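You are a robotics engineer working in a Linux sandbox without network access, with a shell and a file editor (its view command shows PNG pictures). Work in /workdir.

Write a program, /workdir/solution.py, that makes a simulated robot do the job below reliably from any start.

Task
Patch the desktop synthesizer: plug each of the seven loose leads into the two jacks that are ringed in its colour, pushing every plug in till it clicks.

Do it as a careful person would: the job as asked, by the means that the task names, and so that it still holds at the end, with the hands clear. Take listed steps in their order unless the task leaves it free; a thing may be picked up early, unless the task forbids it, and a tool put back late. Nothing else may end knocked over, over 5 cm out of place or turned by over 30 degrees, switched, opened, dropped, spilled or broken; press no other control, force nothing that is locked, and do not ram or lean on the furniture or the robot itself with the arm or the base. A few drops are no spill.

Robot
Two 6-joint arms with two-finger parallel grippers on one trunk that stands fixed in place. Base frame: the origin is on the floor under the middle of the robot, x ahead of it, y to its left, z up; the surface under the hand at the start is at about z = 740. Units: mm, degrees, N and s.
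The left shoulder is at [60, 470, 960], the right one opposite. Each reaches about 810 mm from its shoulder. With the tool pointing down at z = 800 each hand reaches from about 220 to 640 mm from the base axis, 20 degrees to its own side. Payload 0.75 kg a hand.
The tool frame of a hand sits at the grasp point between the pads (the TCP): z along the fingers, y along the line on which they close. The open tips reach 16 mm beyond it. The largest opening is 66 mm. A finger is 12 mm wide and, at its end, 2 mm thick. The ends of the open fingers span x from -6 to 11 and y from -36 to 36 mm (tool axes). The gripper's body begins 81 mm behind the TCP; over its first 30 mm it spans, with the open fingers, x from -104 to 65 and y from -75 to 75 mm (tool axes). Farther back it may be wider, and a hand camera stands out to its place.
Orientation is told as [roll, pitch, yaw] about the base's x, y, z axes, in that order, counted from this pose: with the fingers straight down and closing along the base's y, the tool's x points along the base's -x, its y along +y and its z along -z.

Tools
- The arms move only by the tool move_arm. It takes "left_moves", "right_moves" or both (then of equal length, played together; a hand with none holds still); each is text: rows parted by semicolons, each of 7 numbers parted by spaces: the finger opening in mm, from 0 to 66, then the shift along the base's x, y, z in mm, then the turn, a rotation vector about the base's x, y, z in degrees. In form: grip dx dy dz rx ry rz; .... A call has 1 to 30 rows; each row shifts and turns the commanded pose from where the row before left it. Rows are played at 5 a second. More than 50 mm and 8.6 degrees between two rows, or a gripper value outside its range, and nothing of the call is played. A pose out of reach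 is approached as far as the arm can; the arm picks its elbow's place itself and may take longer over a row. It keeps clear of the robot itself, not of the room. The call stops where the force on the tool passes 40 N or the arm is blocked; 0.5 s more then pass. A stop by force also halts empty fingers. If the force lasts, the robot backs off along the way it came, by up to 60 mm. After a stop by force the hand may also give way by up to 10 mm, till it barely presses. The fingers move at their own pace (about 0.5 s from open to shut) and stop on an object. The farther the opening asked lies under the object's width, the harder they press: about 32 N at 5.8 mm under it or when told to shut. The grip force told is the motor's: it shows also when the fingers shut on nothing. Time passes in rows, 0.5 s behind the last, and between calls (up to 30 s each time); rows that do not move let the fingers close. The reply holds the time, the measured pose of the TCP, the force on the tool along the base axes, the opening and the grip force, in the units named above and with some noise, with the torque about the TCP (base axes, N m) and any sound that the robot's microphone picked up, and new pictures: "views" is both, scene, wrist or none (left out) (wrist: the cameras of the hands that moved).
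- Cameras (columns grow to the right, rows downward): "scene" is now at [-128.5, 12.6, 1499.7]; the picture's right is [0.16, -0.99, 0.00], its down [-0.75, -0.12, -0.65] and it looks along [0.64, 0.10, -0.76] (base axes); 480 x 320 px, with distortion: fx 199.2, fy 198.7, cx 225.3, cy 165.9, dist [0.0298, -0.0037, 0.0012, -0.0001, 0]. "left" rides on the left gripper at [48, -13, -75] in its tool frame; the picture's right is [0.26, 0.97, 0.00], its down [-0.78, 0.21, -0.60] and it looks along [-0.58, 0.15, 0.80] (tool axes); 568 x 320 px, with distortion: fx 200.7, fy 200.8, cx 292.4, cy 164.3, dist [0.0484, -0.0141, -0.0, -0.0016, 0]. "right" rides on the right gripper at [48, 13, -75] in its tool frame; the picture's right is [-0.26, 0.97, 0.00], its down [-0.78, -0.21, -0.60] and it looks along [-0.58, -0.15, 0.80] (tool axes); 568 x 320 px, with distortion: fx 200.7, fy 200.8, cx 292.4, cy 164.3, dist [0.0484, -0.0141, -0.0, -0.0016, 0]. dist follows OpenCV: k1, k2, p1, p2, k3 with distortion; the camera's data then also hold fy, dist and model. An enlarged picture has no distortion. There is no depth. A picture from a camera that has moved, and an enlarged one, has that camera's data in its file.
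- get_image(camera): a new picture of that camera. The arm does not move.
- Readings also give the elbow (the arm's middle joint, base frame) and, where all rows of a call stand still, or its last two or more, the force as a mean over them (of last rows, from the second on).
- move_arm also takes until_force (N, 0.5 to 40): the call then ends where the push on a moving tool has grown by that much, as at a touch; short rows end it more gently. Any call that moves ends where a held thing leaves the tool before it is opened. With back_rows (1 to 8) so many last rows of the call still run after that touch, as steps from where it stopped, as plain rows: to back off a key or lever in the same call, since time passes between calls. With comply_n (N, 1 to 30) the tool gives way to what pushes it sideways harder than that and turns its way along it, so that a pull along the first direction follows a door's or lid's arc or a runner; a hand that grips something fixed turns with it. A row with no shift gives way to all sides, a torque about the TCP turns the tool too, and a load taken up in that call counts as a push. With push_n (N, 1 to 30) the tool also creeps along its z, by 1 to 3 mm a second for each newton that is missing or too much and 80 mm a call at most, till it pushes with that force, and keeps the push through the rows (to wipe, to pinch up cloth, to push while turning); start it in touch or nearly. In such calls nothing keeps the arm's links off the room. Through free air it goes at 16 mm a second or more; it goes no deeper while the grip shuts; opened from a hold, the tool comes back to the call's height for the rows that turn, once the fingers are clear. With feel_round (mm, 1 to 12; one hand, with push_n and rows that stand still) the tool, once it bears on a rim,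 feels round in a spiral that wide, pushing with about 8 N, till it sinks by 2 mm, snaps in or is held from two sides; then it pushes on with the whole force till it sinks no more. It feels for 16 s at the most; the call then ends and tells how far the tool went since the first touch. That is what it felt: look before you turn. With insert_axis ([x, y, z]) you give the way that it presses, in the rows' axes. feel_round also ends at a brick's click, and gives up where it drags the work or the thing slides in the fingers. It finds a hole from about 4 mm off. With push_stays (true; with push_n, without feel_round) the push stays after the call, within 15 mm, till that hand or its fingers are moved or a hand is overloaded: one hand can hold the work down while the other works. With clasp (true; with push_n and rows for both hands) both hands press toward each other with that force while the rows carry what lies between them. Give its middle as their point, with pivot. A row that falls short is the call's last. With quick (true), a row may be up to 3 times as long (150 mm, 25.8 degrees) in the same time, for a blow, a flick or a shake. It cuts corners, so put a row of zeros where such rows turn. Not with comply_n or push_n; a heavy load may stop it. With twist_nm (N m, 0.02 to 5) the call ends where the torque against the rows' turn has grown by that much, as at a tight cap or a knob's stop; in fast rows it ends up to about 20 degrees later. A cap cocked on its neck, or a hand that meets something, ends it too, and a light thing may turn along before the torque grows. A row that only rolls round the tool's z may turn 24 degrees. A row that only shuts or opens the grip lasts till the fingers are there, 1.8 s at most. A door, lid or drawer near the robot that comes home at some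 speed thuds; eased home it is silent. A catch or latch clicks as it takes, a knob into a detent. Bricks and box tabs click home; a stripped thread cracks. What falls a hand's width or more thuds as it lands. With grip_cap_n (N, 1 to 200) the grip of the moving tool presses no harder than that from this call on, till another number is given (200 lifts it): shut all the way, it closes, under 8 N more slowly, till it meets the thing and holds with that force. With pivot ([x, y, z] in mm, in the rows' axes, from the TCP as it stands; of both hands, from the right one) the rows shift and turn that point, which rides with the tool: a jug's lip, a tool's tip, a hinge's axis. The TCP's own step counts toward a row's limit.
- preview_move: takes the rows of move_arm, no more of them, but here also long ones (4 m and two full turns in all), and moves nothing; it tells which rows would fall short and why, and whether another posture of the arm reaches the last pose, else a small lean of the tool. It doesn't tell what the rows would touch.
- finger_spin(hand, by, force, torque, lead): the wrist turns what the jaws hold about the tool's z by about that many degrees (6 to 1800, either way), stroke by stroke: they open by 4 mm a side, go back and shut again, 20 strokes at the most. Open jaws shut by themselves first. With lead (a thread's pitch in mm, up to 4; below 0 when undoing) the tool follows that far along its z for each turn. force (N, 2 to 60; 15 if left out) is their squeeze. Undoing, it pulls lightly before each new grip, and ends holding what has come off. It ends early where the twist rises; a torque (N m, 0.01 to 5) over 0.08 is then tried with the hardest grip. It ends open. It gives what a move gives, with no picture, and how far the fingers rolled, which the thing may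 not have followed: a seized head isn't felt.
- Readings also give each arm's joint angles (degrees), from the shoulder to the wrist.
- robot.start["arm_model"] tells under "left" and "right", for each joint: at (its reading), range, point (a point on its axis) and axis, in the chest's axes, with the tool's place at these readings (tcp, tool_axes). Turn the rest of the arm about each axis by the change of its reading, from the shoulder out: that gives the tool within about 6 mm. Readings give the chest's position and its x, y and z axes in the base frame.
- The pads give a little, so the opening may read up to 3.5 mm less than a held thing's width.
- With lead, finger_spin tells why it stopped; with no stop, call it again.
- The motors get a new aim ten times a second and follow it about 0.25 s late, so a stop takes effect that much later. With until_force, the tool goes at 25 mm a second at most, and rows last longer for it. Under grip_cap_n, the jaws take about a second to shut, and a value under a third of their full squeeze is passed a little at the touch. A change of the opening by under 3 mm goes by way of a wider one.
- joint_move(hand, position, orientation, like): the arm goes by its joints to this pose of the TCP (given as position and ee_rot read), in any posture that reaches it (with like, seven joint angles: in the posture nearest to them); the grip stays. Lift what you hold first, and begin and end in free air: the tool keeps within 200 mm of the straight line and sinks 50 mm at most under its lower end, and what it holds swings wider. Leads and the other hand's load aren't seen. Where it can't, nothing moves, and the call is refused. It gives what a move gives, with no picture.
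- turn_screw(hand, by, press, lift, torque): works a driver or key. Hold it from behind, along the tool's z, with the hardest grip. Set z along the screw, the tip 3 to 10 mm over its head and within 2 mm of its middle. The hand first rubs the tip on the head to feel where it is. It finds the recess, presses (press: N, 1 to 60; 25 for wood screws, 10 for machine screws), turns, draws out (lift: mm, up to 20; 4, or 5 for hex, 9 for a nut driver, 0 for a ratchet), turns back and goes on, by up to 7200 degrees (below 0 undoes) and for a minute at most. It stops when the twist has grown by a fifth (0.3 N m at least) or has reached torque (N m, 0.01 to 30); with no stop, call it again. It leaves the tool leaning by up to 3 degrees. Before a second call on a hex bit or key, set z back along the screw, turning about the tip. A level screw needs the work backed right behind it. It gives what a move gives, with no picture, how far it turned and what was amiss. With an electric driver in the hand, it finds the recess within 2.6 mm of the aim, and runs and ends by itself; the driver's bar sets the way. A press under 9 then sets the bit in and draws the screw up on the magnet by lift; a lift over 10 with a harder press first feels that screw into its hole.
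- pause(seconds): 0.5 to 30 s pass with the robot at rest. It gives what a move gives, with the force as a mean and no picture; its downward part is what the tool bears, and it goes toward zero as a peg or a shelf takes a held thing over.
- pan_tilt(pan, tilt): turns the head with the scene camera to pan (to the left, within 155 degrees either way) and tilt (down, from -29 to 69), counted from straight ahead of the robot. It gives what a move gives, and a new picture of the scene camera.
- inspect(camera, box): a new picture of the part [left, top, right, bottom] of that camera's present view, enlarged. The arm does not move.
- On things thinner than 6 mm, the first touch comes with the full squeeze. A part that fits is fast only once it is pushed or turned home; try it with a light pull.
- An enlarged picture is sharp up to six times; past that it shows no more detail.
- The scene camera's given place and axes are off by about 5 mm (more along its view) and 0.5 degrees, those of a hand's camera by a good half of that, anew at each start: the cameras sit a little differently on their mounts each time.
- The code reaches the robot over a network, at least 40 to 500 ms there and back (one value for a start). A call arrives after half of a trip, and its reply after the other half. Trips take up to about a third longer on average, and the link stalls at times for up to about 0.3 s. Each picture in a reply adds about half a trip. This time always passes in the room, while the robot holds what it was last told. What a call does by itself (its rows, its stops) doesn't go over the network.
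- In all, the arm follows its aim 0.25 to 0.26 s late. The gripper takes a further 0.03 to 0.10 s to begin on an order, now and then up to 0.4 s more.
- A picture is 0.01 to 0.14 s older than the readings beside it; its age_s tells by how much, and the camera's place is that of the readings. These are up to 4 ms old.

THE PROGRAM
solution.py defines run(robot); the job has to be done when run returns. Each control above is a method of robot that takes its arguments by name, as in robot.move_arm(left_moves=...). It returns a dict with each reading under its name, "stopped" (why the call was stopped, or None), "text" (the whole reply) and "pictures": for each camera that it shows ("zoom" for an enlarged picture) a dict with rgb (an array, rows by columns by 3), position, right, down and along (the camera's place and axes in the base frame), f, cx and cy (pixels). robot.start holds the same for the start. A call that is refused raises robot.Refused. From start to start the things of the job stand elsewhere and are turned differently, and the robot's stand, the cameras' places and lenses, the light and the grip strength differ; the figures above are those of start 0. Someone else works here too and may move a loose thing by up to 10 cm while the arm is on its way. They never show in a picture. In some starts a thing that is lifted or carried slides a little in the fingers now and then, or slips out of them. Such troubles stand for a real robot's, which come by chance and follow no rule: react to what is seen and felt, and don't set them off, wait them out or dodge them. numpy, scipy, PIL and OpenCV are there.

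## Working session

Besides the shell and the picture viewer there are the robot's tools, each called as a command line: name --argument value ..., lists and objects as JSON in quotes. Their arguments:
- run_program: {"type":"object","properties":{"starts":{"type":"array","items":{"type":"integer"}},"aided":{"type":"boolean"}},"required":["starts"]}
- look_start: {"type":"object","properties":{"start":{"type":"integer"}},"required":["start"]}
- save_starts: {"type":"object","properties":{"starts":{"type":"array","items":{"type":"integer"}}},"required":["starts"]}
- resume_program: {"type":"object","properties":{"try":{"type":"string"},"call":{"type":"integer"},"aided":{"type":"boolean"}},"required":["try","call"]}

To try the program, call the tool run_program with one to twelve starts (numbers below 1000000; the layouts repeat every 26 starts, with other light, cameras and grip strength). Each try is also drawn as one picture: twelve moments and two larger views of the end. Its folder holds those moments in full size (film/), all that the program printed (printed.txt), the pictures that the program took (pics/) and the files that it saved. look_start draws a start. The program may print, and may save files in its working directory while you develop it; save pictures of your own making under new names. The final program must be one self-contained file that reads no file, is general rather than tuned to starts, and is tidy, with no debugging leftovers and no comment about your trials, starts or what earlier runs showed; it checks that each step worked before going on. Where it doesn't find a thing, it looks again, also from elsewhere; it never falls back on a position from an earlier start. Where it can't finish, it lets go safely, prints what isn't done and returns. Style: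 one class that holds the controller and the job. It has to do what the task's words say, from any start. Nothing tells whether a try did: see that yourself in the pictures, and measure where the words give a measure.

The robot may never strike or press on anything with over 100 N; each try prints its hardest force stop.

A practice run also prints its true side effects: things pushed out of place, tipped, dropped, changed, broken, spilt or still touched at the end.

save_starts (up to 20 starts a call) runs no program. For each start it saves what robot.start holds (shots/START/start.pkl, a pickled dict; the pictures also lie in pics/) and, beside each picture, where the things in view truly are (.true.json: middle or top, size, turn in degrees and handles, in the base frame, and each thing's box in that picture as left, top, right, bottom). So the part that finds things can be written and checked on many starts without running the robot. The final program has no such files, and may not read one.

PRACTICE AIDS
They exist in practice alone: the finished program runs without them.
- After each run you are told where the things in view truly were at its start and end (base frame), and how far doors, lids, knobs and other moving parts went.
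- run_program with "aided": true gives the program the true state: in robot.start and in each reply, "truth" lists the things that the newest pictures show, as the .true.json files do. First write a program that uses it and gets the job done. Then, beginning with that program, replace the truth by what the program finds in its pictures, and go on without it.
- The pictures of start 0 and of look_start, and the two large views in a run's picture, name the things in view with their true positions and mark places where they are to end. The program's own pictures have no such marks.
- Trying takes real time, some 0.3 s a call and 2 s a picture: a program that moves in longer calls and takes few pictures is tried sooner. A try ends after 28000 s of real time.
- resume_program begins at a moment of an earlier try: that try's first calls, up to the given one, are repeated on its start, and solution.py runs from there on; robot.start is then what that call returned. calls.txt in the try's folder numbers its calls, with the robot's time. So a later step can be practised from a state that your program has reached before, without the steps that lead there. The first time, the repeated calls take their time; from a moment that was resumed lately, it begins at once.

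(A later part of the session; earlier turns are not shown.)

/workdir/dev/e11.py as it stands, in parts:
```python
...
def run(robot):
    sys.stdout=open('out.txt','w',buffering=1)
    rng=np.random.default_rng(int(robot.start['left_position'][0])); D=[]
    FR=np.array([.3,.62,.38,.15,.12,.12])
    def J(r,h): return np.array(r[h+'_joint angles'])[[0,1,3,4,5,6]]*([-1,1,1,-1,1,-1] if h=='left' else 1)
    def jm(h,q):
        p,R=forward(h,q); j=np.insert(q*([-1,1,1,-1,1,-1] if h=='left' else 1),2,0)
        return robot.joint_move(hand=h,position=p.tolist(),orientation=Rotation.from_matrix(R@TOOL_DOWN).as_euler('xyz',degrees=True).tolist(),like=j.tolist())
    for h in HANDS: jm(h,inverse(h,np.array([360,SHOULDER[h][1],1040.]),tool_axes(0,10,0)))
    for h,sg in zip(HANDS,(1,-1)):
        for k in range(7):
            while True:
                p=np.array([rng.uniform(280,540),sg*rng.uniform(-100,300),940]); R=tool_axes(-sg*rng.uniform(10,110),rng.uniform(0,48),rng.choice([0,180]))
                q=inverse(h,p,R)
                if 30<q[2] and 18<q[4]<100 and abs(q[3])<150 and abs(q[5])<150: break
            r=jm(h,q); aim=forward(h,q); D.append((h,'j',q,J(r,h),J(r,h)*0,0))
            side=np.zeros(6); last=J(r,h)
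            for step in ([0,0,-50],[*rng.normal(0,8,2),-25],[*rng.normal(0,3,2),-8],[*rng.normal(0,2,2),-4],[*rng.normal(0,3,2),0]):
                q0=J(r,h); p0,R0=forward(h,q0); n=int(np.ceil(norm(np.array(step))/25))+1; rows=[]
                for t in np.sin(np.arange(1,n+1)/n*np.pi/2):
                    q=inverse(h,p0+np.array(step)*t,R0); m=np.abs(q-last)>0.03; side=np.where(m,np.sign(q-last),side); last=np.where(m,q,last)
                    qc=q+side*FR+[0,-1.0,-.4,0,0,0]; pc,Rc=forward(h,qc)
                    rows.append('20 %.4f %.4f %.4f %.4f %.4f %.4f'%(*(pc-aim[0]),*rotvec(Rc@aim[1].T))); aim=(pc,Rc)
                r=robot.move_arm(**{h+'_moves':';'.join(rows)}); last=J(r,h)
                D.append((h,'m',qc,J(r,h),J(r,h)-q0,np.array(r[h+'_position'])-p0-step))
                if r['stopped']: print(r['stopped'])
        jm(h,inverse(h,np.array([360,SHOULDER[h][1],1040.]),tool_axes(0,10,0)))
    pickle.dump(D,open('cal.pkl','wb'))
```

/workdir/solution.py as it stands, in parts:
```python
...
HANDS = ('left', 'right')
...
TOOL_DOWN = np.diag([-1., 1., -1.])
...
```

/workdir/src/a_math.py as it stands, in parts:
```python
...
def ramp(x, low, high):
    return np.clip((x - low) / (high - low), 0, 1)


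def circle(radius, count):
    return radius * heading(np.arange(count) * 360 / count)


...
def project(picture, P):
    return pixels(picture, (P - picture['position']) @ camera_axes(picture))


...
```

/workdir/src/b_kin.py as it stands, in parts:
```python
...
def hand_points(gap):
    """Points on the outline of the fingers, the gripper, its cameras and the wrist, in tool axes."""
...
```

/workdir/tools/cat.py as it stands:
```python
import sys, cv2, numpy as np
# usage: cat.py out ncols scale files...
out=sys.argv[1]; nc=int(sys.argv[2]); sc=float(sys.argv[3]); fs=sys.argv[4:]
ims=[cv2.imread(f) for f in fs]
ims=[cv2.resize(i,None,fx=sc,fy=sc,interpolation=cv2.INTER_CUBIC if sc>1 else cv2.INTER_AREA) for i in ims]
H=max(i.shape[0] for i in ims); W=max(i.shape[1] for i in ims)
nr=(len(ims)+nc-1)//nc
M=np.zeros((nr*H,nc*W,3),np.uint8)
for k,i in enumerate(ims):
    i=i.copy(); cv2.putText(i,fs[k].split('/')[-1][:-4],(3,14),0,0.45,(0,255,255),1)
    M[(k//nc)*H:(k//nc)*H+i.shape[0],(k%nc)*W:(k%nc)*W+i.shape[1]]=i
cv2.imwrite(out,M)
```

View /workdir/tmp/m.png

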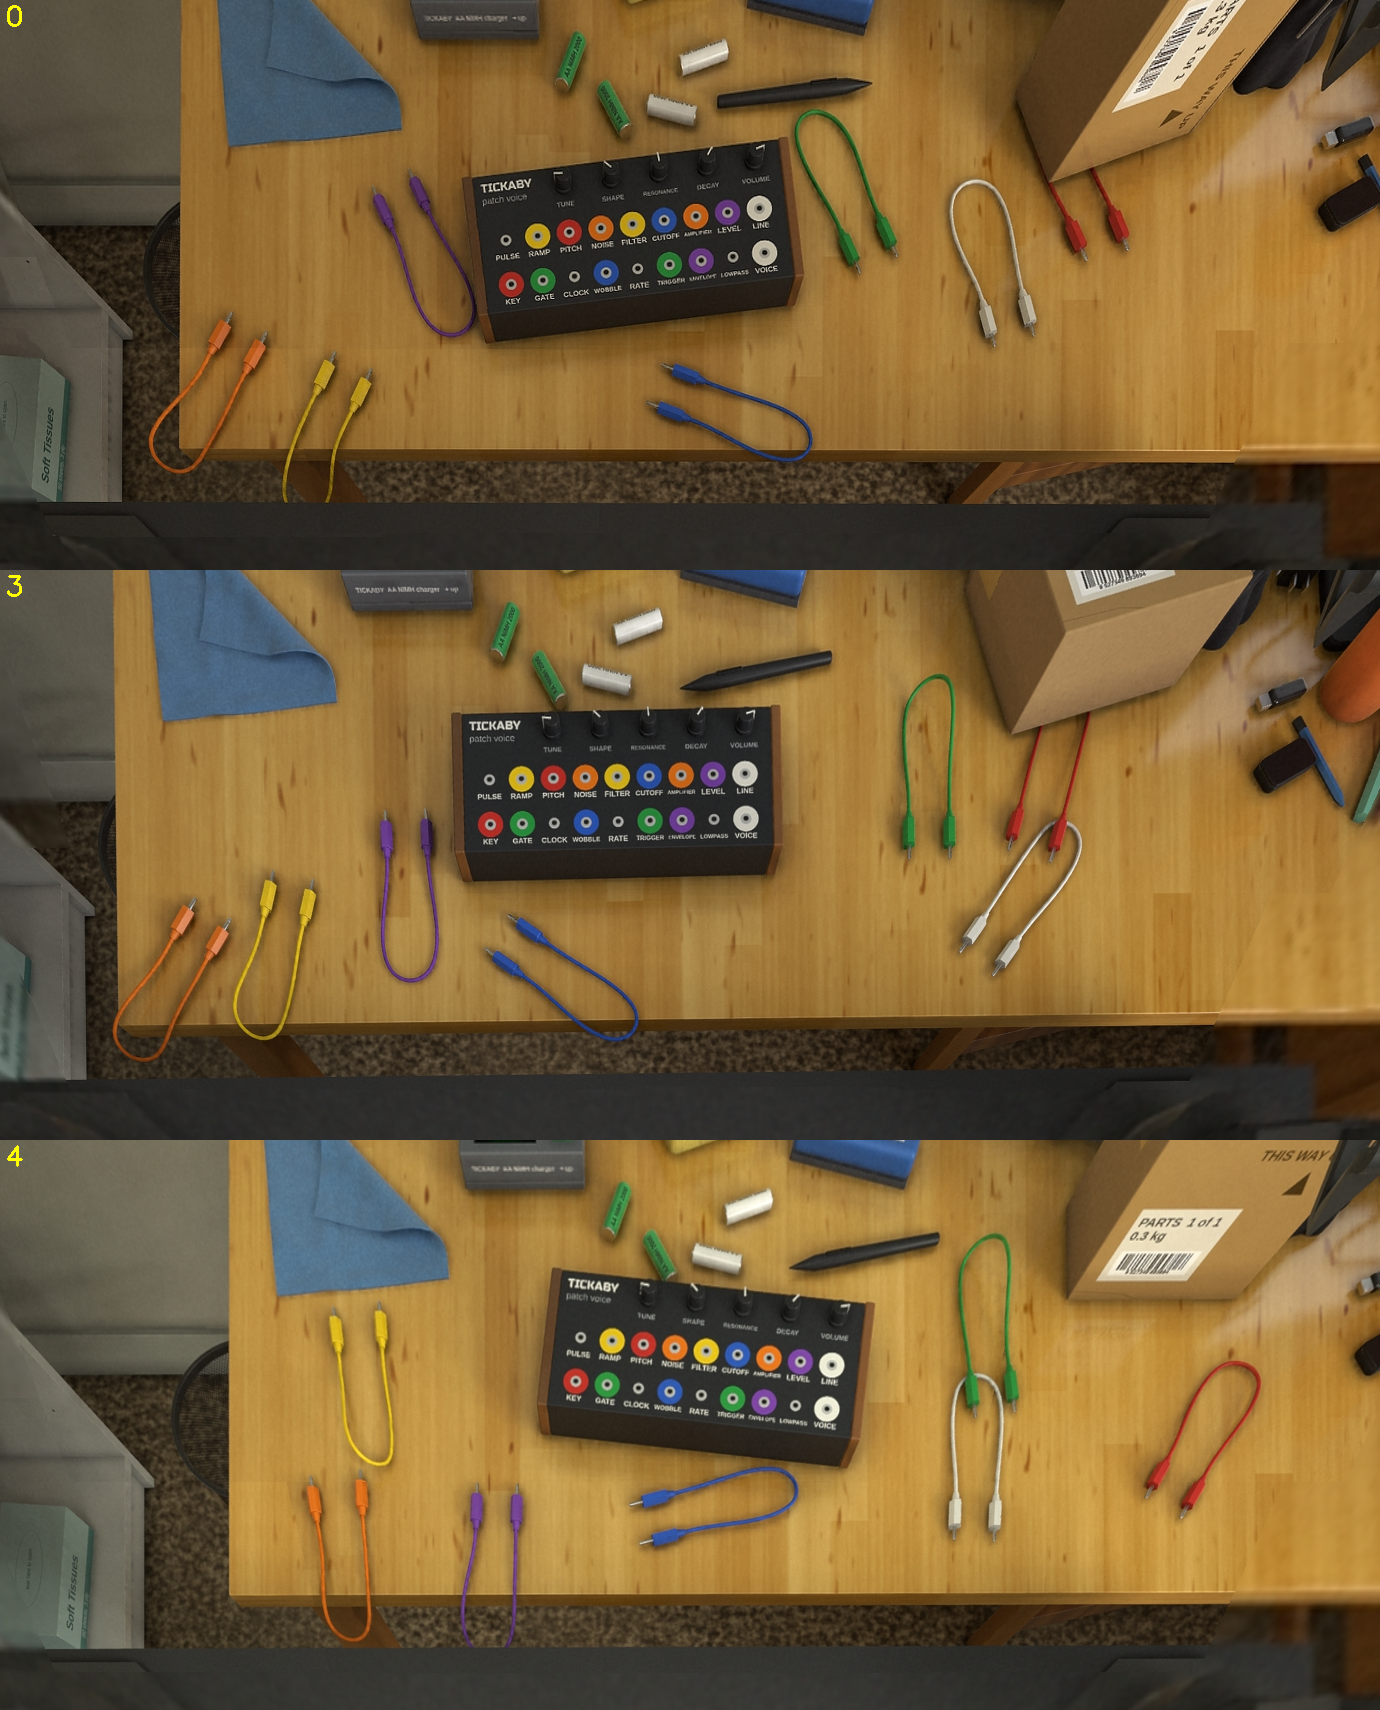

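View /workdir/tmp/m2.png

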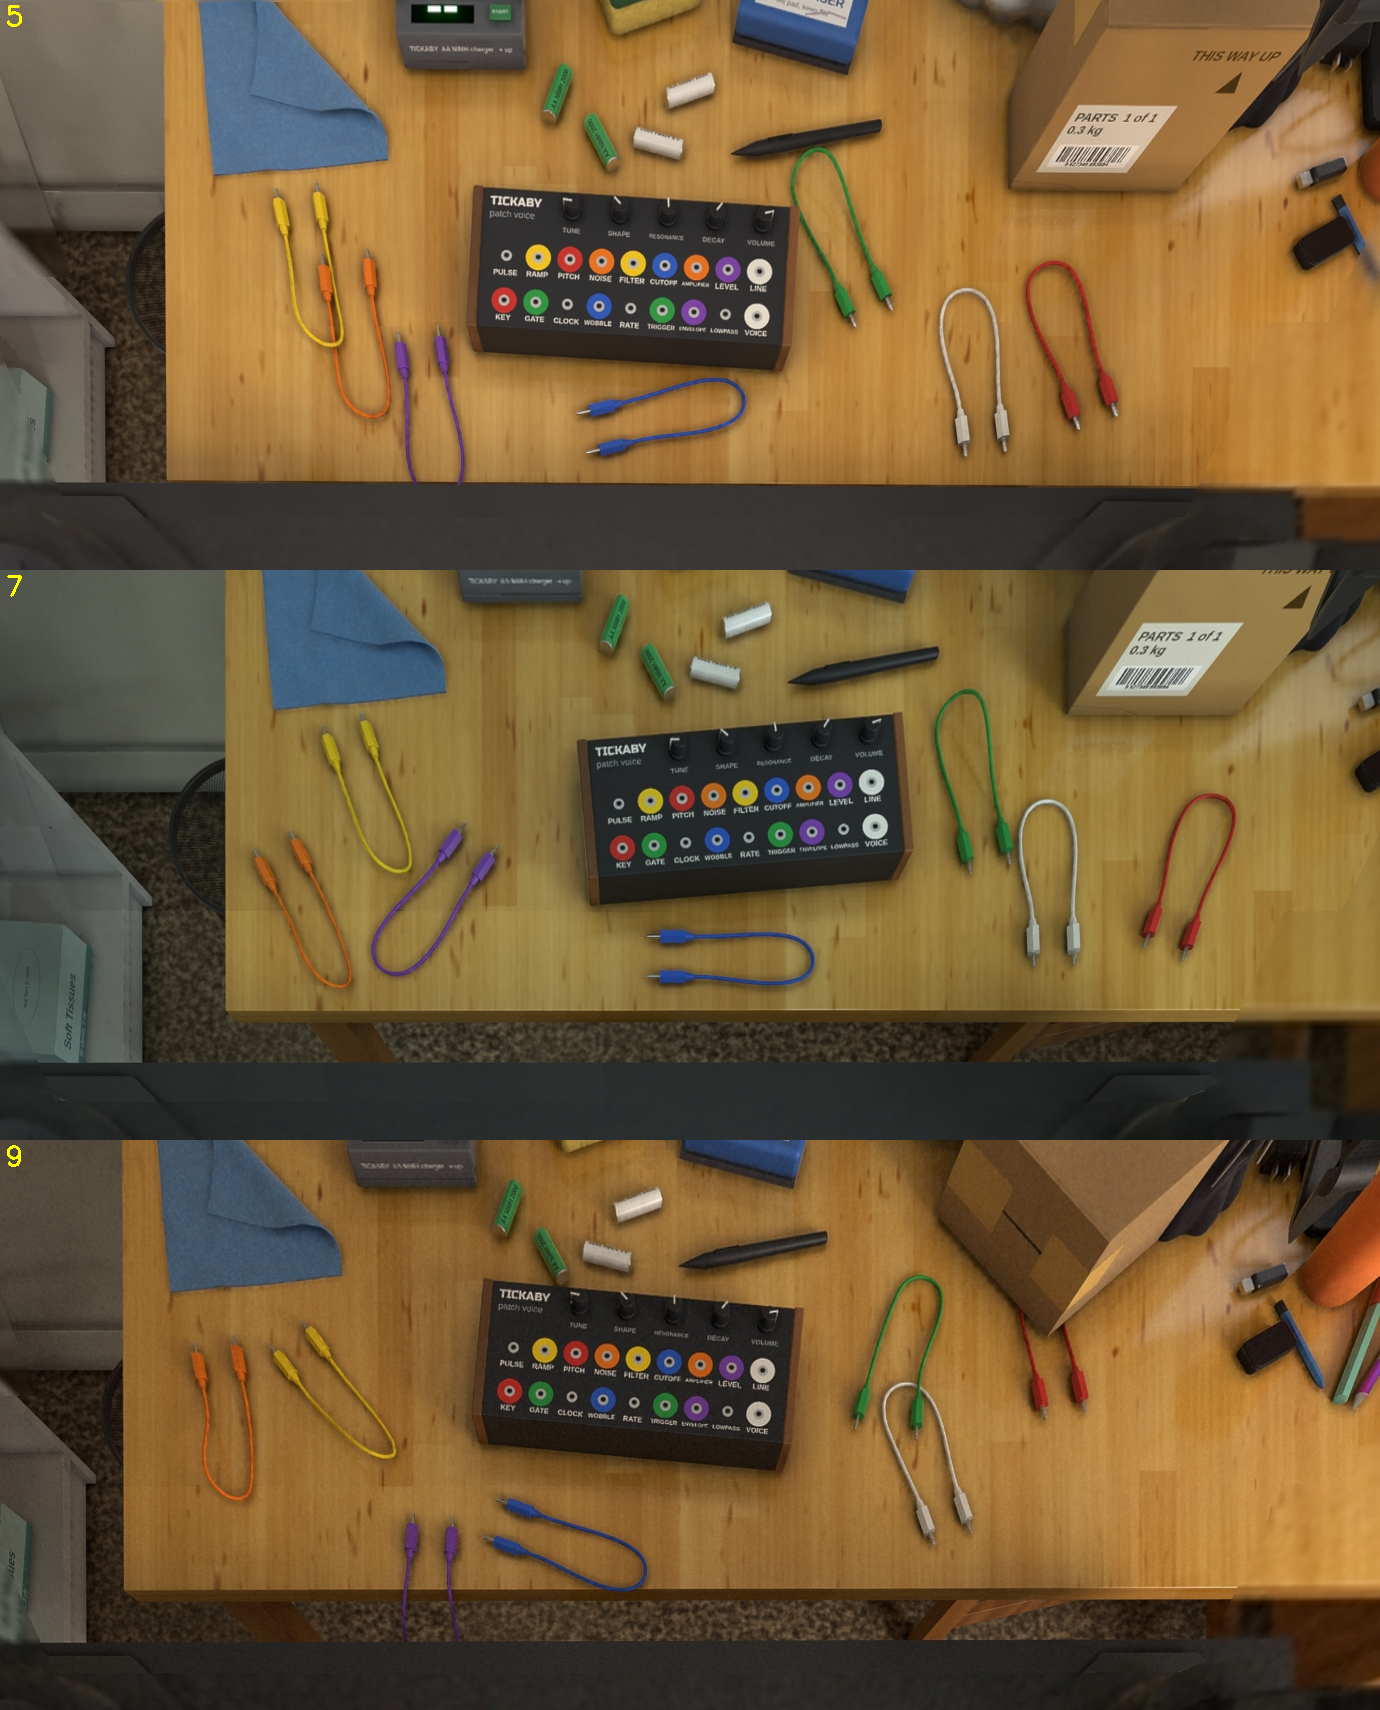

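```bash
cd /workdir; for r in 008 009 010 011 012; do echo == $r; ls runs/${r}_start0 runs/${r}_start0/pics | tr '\n' ' '; echo; done; cut -c1-230 runs/012_start0/calls.txt; cat dev/e9.py; cat dev/e8.py
```

```text
== 008
runs/008_start0: calls.txt film film.png log.pkl pics printed.txt solution.py  runs/008_start0/pics: 011_left.json 011_left.png 011_scene.json 011_scene.png 015_left.json 015_left.png 019_left.json 019_left.png 020_left.json 020_left.png 021_left.json 021_left.png 022_left.json 022_left.png 023_left.json 023_left.png 025_left.json 025_left.png 026_left.json 026_left.png 027_left.json 027_left.png 028_left.json 028_left.png 029_zoom.json 029_zoom.png 032_left.json 032_left.png 034_scene.json 034_scene.png 035_zoom.json 035_zoom.png 036_left.json 036_left.png 037_scene.json 037_scene.png 038_zoom.json 038_zoom.png 
== 009
runs/009_start0: calls.txt film film.png log.pkl out.txt pics printed.txt solution.py  runs/009_start0/pics: 000_left.json 000_left.png 000_right.json 000_right.png 000_scene.json 000_scene.png 
== 010
runs/010_start0: calls.txt film film.png log.pkl out.txt pics printed.txt solution.py  runs/010_start0/pics: 012_left.json 012_left.png 012_scene.json 012_scene.png 015_left.json 015_left.png 016_left.json 016_left.png 017_left.json 017_left.png 019_left.json 019_left.png 020_left.json 020_left.png 021_left.json 021_left.png 022_left.json 022_left.png 023_left.json 023_left.png 025_zoom.json 025_zoom.png 027_left.json 027_left.png 029_scene.json 029_scene.png 030_zoom.json 030_zoom.png 031_left.json 031_left.png 032_scene.json 032_scene.png 033_zoom.json 033_zoom.png 
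== 011
runs/011_start0: calls.txt film film.png log.pkl out.txt pics printed.txt solution.py  runs/011_start0/pics: 032_left.json 032_left.png 039_right.json 039_right.png 042_left.json 042_left.png 042_scene.json 042_scene.png 043_right.json 043_right.png 044_zoom.json 044_zoom.png 045_scene.json 045_scene.png 046_zoom.json 046_zoom.png 048_left.json 048_left.png 048_scene.json 048_scene.png 049_zoom.json 049_zoom.png 050_right.json 050_right.png 051_zoom.json 051_zoom.png 
== 012
runs/012_start0: calls.txt film film.png log.pkl out.txt pics printed.txt solution.py  runs/012_start0/pics: 051_left.json 051_left.png 051_scene.json 051_scene.png 052_left.json 052_left.png 053_left.json 053_left.png 054_left.json 054_left.png 055_left.json 055_left.png 056_left.json 056_left.png 058_zoom.json 058_zoom.png 059_left.json 059_left.png 060_left.json 060_left.png 061_right.json 061_right.png 062_zoom.json 062_zoom.png 063_left.json 063_left.png 065_left.json 065_left.png 066_left.json 066_left.png 067_right.json 067_right.png 068_zoom.json 068_zoom.png 069_left.json 069_left.png 071_left.json 071_left.png 072_left.json 072_left.png 073_right.json 073_right.png 074_zoom.json 074_zoom.png 075_left.json 075_left.png 077_left.json 077_left.png 077_scene.json 077_scene.png 078_right.json 078_right.png 079_zoom.json 079_zoom.png 080_scene.json 080_scene.png 081_zoom.json 081_zoom.png 
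1 1.2 s pan_tilt
2 2.9 s move_arm
3 4.7 s move_arm
4 10.6 s move_arm
5 12.0 s move_arm
6 13.6 s move_arm
7 14.4 s move_arm
8 15.3 s move_arm
9 16.1 s move_arm
10 17.7 s move_arm
11 18.5 s move_arm
12 19.6 s move_arm
13 20.5 s move_arm
14 21.4 s move_arm
15 22.3 s move_arm
16 23.2 s move_arm
17 24.7 s move_arm
18 26.2 s move_arm
19 26.4 s get_image
20 26.6 s inspect
21 28.1 s move_arm
22 33.6 s move_arm
23 33.8 s get_image
24 34.0 s inspect
25 36.1 s move_arm
26 40.8 s move_arm
27 42.6 s move_arm
28 44.3 s move_arm
29 46.1 s move_arm
30 46.2 s get_image
31 47.1 s move_arm
32 49.2 s move_arm
33 50.0 s move_arm
34 50.5 s get_image
35 50.7 s inspect
36 50.9 s get_image
37 51.1 s inspect
38 52.2 s move_arm
39 53.0 s move_arm
40 54.0 s move_arm
41 55.1 s move_arm
42 56.2 s move_arm
43 57.3 s move_arm
44 58.6 s move_arm
45 58.8 s inspect
46 60.4 s move_arm
47 61.9 s move_arm
48 62.1 s get_image
49 62.3 s inspect
50 63.8 s move_arm
51 65.5 s move_arm
52 67.2 s move_arm
53 67.4 s get_image
54 67.6 s inspect
55 69.6 s move_arm
56 71.7 s move_arm
57 74.0 s move_arm
58 74.2 s get_image
59 74.4 s inspect
60 76.1 s move_arm
61 77.6 s move_arm
62 77.9 s get_image
63 78.1 s inspect
64 78.3 s get_image
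65 78.5 s inspect
def run(robot):
    b=Base(robot)
    for h,sg in (('left',1),('right',-1)):
        R=tool(0,10,0)
        e=Rot.from_matrix(R@R0).as_euler('xyz',degrees=True)
        b.call('joint_move',hand=h,position=[360,sg*470,1040],orientation=e.tolist()); b.show(h)
    r=b.call('pan_tilt',pan=0,tilt=52); c=r['pictures']['scene']
    out={'scene':c,'truth':r.get('truth'),'tiles':[]}
    for x in (310,540):
        for y in (440,140,-160,-460) if x<400 else (400,60,-280,-600):
            u,v=project(c,[x,y,745])[0]
            z=robot.inspect(camera='scene',box=[int(u-42),int(v-28),int(u+42),int(v+28)])
            out['tiles'].append(z['pictures']['zoom'])
    pickle.dump(out,open('survey.pkl','wb')); b.save()
def run(robot):
    b=Base(robot); h='left'
    TIP=np.array([6.07,-40.68,101.33]); AX=np.array([0.19,-0.98,0.11]); AX/=np.linalg.norm(AX)
    panel=[(rz(np.radians(8)),np.array([445,3.7,777.4]))]
    def look():
        c=b.r['pictures'][h]; T,panel[0]=track(c,panel[0])
        tip=T[0].T@(TIP-T[1])-JACKS[16]; ax=T[0].T@AX
        print('  TIP',tip,np.degrees(ax[:2])); b.show(h)
        return tip,ax
    b.hold(h,0,1,views='wrist'); look()
    b.hold(h,0,2,views='wrist',push_n=12,feel_round=5,insert_axis=[0,0,-1]); look(); print(b.r.keys())
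    b.zoom('right',[475,-100,800],40)
    for f in (14,20):
        b.hold(h,0,5,views='wrist',push_n=f,insert_axis=[0,0,-1]); look()
        b.zoom('right',[475,-100,800],40)
    b.save()
```

```bash
cd /workdir; python3 tools/cat.py tmp/a.png 3 1 runs/010_start0/pics/0{12,15,16,17,19,20,21,22,23}_left.png runs/012_start0/pics/0{51,53,56,63,71,77}_left.png; cat runs/012_start0/out.txt | cut -c1-260 | tail -40
```

```text
  go [ 5.83  5.67 -2.39] [ 0.39 -0.03  0.58]
  track 58 [245.     0.11  -0.08] panel [445.91   3.47 777.75] [0.59 1.34 8.06]
  TIP [6.62 5.4  0.3 ] [-0.04  0.35]
 58.6 [479.2, -74.2, 814.9] [0.4, -46.3, -24.9] F [7.9, -13.8, -4.8] g 9.2 31.8 [-59.3  58.2  54.4  45.1  35.8 -64.6] []
  go [-0.28 -2.04  6.62] [-0.67  0.19  0.18]
  track 57 [241.     0.12  -0.09] panel [445.09   3.21 777.74] [0.55 1.48 7.98]
  TIP [-0.42 -2.52  5.79] [-0.16 -0.25]
 60.4 [473.1, -82.5, 820.3] [-0.6, -46.4, -24.0] F [-5.6, 11.9, 2.5] g 9.2 32.0 [-60.2  58.5  52.6  44.2  37.  -64.4] []
  go [ 0.89 -1.93  3.47] [ 0.13 -0.72 -0.26]
  track 63 [256.     0.1   -0.08] panel [445.61   3.21 777.68] [0.59 1.38 8.09]
  TIP [ 0.29 -1.91 -0.  ] [ 0.49 -0.26]
 61.9 [473.8, -81.8, 814.0] [0.0, -47.0, -24.7] F [-1.8, -2.3, 6.2] g 9.2 32.5 [-60.2  59.   53.2  46.2  35.9 -66.1] []
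  go [ 1.15 -2.12  7.87] [-0.4  -0.7  -0.07]
  track 63 [252.     0.11  -0.09] panel [445.92   3.24 777.61] [0.6  1.37 8.15]
  TIP [ 0.96 -2.53 -0.13] [ 1.08 -0.78]
 63.8 [474.2, -82.0, 813.9] [-0.1, -47.8, -24.7] F [-1.8, -0.6, 9.0] g 9.2 32.0 [-60.2  58.9  53.9  48.   35.2 -67.8] []
  go [ 2.   -1.98 11.61] [-0.92 -0.9  -0.32]
  track 64 [256.     0.11  -0.09] panel [446.44   3.27 777.56] [0.61 1.26 8.25]
  TIP [ 1.3  -2.83 -0.28] [ 1.69 -1.79]
 65.5 [474.6, -81.5, 813.7] [-0.8, -49.0, -24.5] F [-0.4, -3.4, 12.0] g 9.2 31.9 [-60.2  58.4  55.6  50.9  33.5 -70.8] []
  go [ 4.25 -3.16 15.05] [-1.12 -0.92  0.04]
  track 61 [245.     0.1   -0.09] panel [446.86   3.38 777.89] [0.62 1.16 8.37]
  TIP [ 3.18 -4.21 -0.65] [ 2.39 -3.01]
 67.2 [476.8, -81.9, 813.1] [-1.8, -50.3, -23.7] F [0.6, -2.8, 16.9] g 9.2 31.6 [-60.1  58.4  56.6  54.2  32.1 -74.4] []
  go [ 7.24 -4.17 17.33] [-1.53 -1.19  0.03]
  track 59 [237.     0.11  -0.09] panel [447.23   3.4  777.85] [0.62 1.07 8.51]
  TIP [ 6.   -6.07 -1.4 ] [ 3.19 -4.67]
 69.6 [479.9, -82.2, 812.2] [-3.3, -52.0, -22.5] F [1.7, -4.0, 22.7] g 9.2 32.0 [-59.9  58.4  57.6  58.4  30.4 -79. ] []
  go [ 8.43 -4.7  19.21] [-1.6  -1.4   0.02]
  track 58 [232.     0.11  -0.1 ] panel [447.81   3.46 777.87] [0.59 0.89 8.65]
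  TIP [ 7.5  -7.16 -2.43] [ 4.19 -6.43]
 71.7 [481.1, -81.6, 811.0] [-4.9, -53.9, -21.2] F [9.5, -11.5, 26.8] g 9.2 32.4 [-59.8  58.2  59.4  64.8  28.8 -85.8] []
  go [ 2.05 -1.95  8.48] [-0.29 -0.1   0.28]
  track 74 [263.     0.14  -0.13] panel [448.62   3.6  778.02] [0.6  0.76 8.76]
  TIP [  0.34  -2.08 -16.34] [ 4.15 -6.73]
 74.0 [474.3, -77.4, 797.1] [-5.3, -54.1, -20.6] F [0.3, 2.0, 34.2] g 9.2 31.9 [-60.3  58.4  62.2  70.4  28.1 -92.8] []
  track 68 [251.     0.17  -0.13] panel [448.74   3.72 778.26] [0.59 0.74 8.78]
  TIP [ -4.47  -6.24 -16.12] [ 4.39 -6.79]
 76.1 [469.8, -81.8, 797.6] [-4.9, -54.4, -22.0] F [0.7, -0.6, 33.1] g 19.9 0.2 [-60.8  58.4  62.2  71.2  27.7 -93. ] []
  go [ -8.75  11.84 -33.9 ] [2.28 2.2  0.78]
```

View /workdir/tmp/a.png

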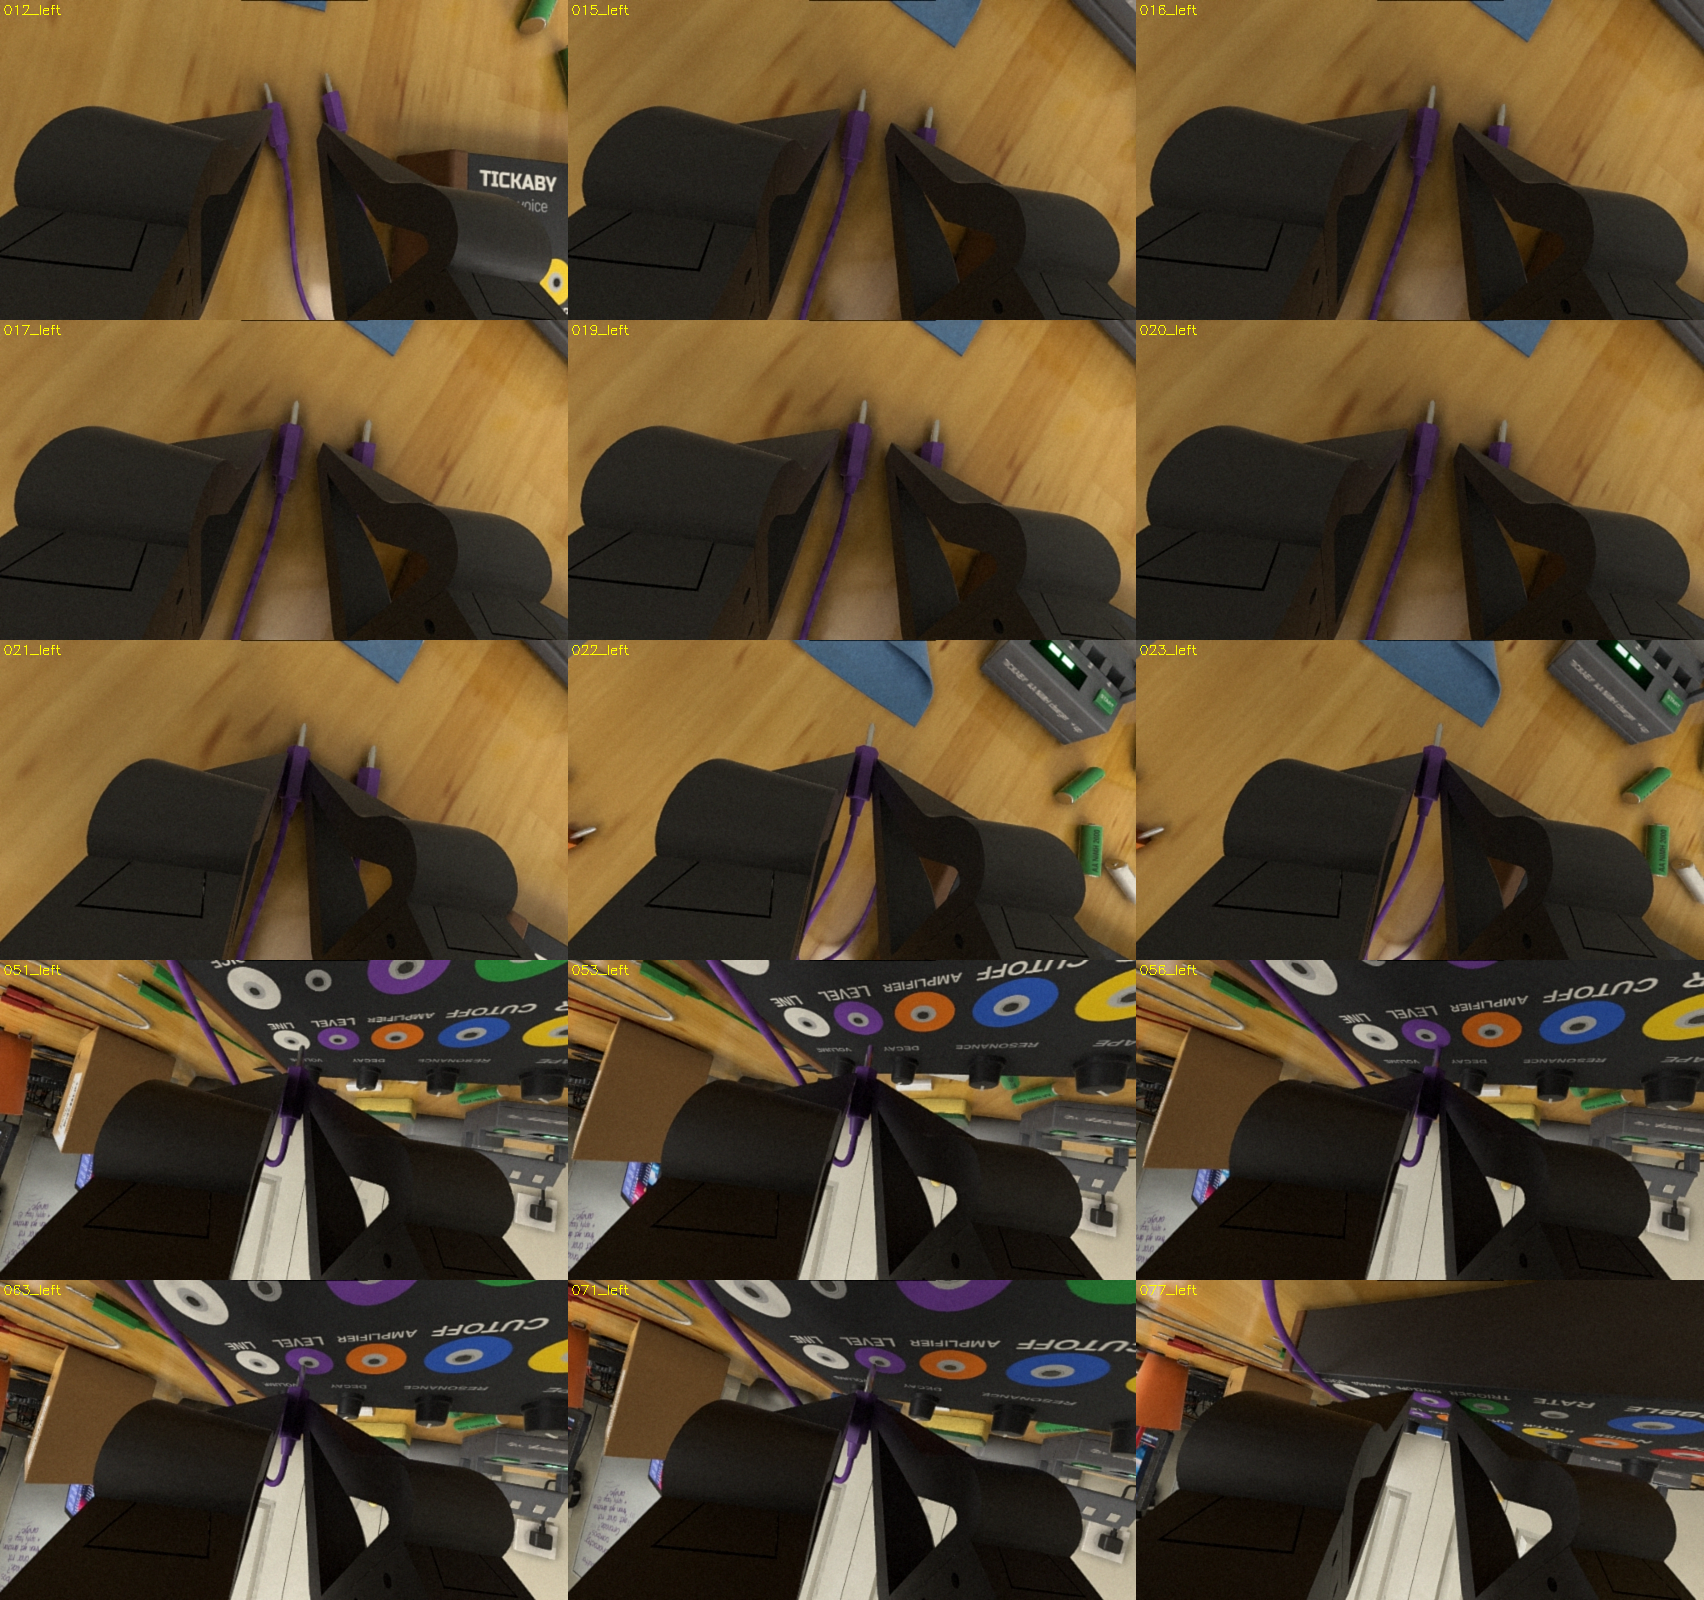

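```bash
cd /workdir; cat >> src/c_see.py <<'E'


def fit_fingers(picture, p, R, gap):
    """Where a hand camera sits against its given place, in tool axes, by the dark fingertips; None if they don't stand out."""
    value = cv2.GaussianBlur(picture['rgb'].max(2).astype(np.float32), (0, 0), 0.7)
    half, reach = (int(picture['f'] * size) for size in (0.05, 0.055))
    tips, seen = [], []
    for finger in hand_points(gap)[:48].reshape(2, -1, 3):
        outline = project(picture, p + finger[:12] @ R.T)
        corner = np.round(outline[2])
        drawn = np.zeros((2 * half + 1,) * 2, np.uint8)
        cv2.fillConvexPoly(drawn, cv2.convexHull(np.round((outline - corner + half) * 16).astype(np.int32)), 255, cv2.LINE_AA, 4)
        window = cv2.getRectSubPix(value, (2 * (half + reach) + 1,) * 2, tuple(corner))
        low, high = np.percentile(window, (8, 70))
        likeness = cv2.matchTemplate(ramp(window, low + 0.6 * (high - low), low + 0.2 * (high - low)).astype(np.float32),
                                     drawn.astype(np.float32), cv2.TM_CCOEFF_NORMED)
        if likeness.max() < 0.85:
            return None
        weight = np.clip(likeness - likeness.max() + 0.03, 0, None)
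        tips.append(finger[2])
        seen.append(outline[2] + (np.indices(weight.shape)[::-1] * weight).sum((1, 2)) / weight.sum() - reach)
    return least_squares(lambda x: (project(picture, p + (tips - x) @ R.T) - seen).ravel(), np.zeros(3)).x
E
cat > tools/lib.py <<'E'
import sys,pickle,glob,time,json
for f in ('a_math','b_kin','c_see'): exec(open(f'/workdir/src/{f}.py').read())
np.set_printoptions(precision=2,suppress=True,linewidth=200)
def load(path):
    path=path.replace('.png','').replace('.json','')
    c=json.load(open(path+'.json')); c={k:(np.array(v) if isinstance(v,list) else v) for k,v in c.items()}
    c['rgb']=cv2.imread(path+'.png')[:,:,::-1].copy(); return c
def pose_of(r,h): return np.array(r[h+'_position'],float), Rotation.from_euler('xyz',r[h+'_ee_rot'],degrees=True).as_matrix()@TOOL_DOWN
def tile(ims,n):
    h=max(i.shape[0] for i in ims); w=max(i.shape[1] for i in ims)
    ims=[np.pad(i,((0,h-i.shape[0]),(0,w-i.shape[1]),(0,0))) for i in ims]; ims+=[ims[0]*0]*(-len(ims)%n)
    return np.vstack([np.hstack(ims[i:i+n]) for i in range(0,len(ims),n)])
E
cat > tools/t_fing.py <<'E'
exec(open('/workdir/tools/lib.py').read())
ims=[]; X={h:[] for h in HANDS}
for s in range(26):
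    S=pickle.load(open(f'shots/{s}/start.pkl','rb'))
    for h in HANDS:
        c=S['pictures'][h]; p,R=pose_of(S,h); g=S[h+'_finger_gap']
        if s==0: print(c.keys(), (np.array(c['position'])-p)@R)
        x=fit_fingers(c,p,R,g); print(s,h,x)
        if x is not None: X[h].append(x)
        if s<6:
            im=cv2.resize(c['rgb'][70:190,190:400,::-1],None,fx=4,fy=4,interpolation=cv2.INTER_CUBIC)
            for P in project(c,p+(hand_points(g)[:48]-(0 if x is None else x))@R.T): cv2.circle(im,tuple(np.round((P-[190,70]+.5)*4-.5).astype(int).tolist()),2,(0,0,255) if x is None else (0,255,0),-1)
            ims.append(im)
for h in HANDS: print(h,len(X[h]),np.mean(X[h],0),np.std(X[h],0))
cv2.imwrite('tmp/a.png',tile(ims[:6],2))
E
python3 tools/t_fing.py
```

```text
dict_keys(['position', 'right', 'down', 'along', 'f', 'cx', 'cy', 'fy', 'dist', 'model', 'age_s', 'rgb']) [ 48.8  -12.9  -74.64]
0 left None
dict_keys(['position', 'right', 'down', 'along', 'f', 'cx', 'cy', 'fy', 'dist', 'model', 'age_s', 'rgb']) [ 48.34  12.61 -75.53]
0 right None
1 left [1.59 0.71 0.85]
1 right None
2 left [ 2.37 -0.78  4.51]
2 right None
3 left None
3 right None
4 left None
4 right [-2.66 -1.87  1.2 ]
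5 left None
5 right None
6 left None
6 right None
7 left None
7 right None
8 left None
8 right [2.03 1.97 4.37]
9 left None
9 right None
10 left None
10 right None
11 left None
11 right None
12 left None
12 right None
13 left [2.48 0.26 1.95]
13 right None
14 left None
14 right [ 5.34  0.15 -0.02]
15 left None
15 right None
16 left None
16 right None
17 left [ 5.22 -2.66 -1.63]
17 right None
18 left None
18 right None
19 left [ 2.5  -0.45  0.05]
19 right None
20 left [ 2.   -1.26 -0.91]
20 right None
21 left None
21 right None
22 left [ 5.38 -1.05 -0.82]
22 right None
23 left None
23 right None
24 left None
24 right None
25 left None
25 right None
left 7 [ 3.08 -0.74  0.57] [1.44 1.02 1.95]
right 3 [1.57 0.08 1.85] [3.28 1.57 1.85]
```

View /workdir/tmp/a.png

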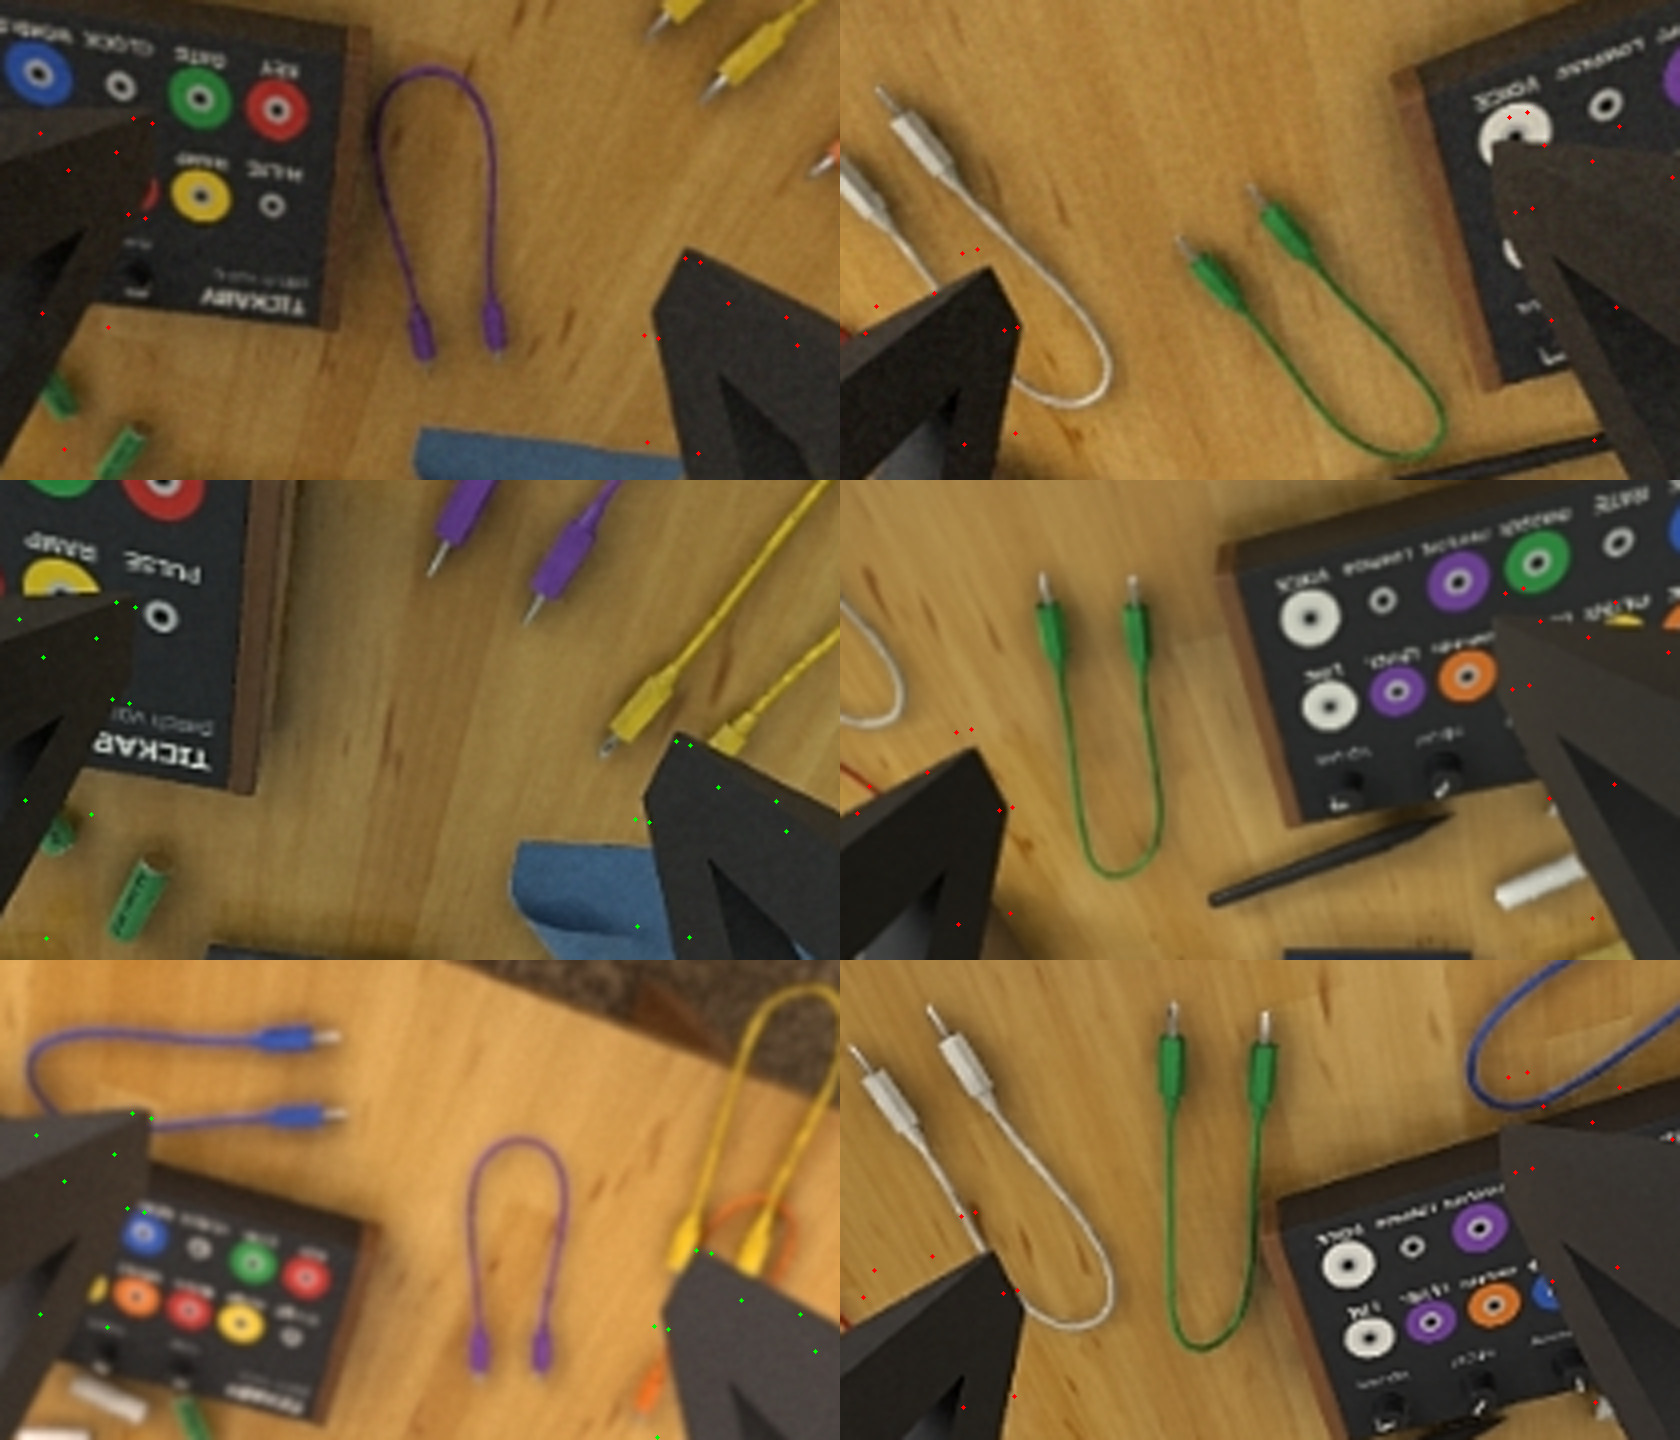

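```bash
cd /workdir; cat > tools/t_fing2.py <<'E'
exec(open('/workdir/tools/lib.py').read())
from scipy.optimize import minimize
D=[]
for s in range(26):
    S=pickle.load(open(f'shots/{s}/start.pkl','rb'))
    for h in HANDS:
        c=dict(S['pictures'][h]); k=4
        c['rgb']=cv2.resize(c['rgb'],None,fx=k,fy=k,interpolation=cv2.INTER_CUBIC)
        c['f']*=k;c['fy']*=k;c['cx']=(c['cx']+.5)*k-.5;c['cy']=(c['cy']+.5)*k-.5
        p,R=pose_of(S,h); val=c['rgb'].max(2).astype(np.float32)
        for side in (-1,1):
            uv=np.round(project(c,p+R@[8.5,side*33,16])); half,reach=70,50
            w=cv2.getRectSubPix(val,(2*(half+reach)+1,)*2,tuple(uv)); lo,hi=np.percentile(w,(8,70))
            c2={k:v for k,v in c.items() if k!='rgb'}
            D.append((h,side,c2,p,R,uv,ramp(w,lo+.7*(hi-lo),lo+.3*(hi-lo)).astype(np.float32),s))
def match(m,d):
    h,side,c,p,R,uv,w,s=d
    P=np.array([(x,side*(33+y),z) for xs,t,z in (((m[0],8.5),m[1],16),((m[2],m[3]),m[4],-5)) for x in xs for y in (0,t)])
    o=project(c,p+P@R.T); dr=np.zeros((141,141),np.uint8)
    cv2.fillConvexPoly(dr,cv2.convexHull(np.round((o-uv+70)*16).astype(np.int32)),255,cv2.LINE_AA,4)
    L=cv2.matchTemplate(w,cv2.GaussianBlur(dr.astype(np.float32),(0,0),2),cv2.TM_CCOEFF_NORMED)
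    return L.max(), np.array(np.unravel_index(L.argmax(),L.shape))[::-1]-50
m0=np.array([-1.5,1.5,-8,12,10])
good=[d for d in D if match(m0,d)[0]>0.9]; print(len(good),[sum(d[0]==h and d[1]==s for d in good) for h in HANDS for s in (-1,1)])
f=minimize(lambda m:-np.mean([match(m,d)[0] for d in good]),m0,method='Nelder-Mead',options=dict(maxfev=160,initial_simplex=m0+np.vstack([np.zeros(5),np.eye(5)*1.5])))
print(f.x,f.fun)
for h in HANDS:
    for s in (-1,1):
        o=np.array([match(f.x,d)[1] for d in good if d[0]==h and d[1]==s])/4; print(h,s,len(o),o.mean(0),o.std(0),np.round([match(f.x,d)[0] for d in good if d[0]==h and d[1]==s],2))
E
python3 tools/t_fing2.py
```

```text
56 [4, 24, 26, 2]
[-1.25  1.2  -8.   12.46 11.31] -0.9858047366142273
left -1 4 [3.5  1.62] [2.86 3.25] [1.   0.97 0.9  1.  ]
left 1 24 [-0.11 -0.16] [3.46 3.68] [1.   0.97 0.98 0.99 0.99 0.99 0.99 1.   0.99 1.   0.97 0.98 1.   0.99 1.   1.   0.99 0.98 0.97 1.   1.   0.99 1.   1.  ]
right -1 26 [-0.08  1.88] [4.3  4.66] [0.99 1.   0.98 0.97 0.99 0.99 1.   1.   0.98 0.99 1.   0.99 1.   1.   0.99 0.99 0.94 0.94 1.   1.   0.99 0.99 1.   0.96 0.97 0.99]
right 1 2 [ 1.12 -3.38] [2.12 9.12] [0.99 0.99]
```

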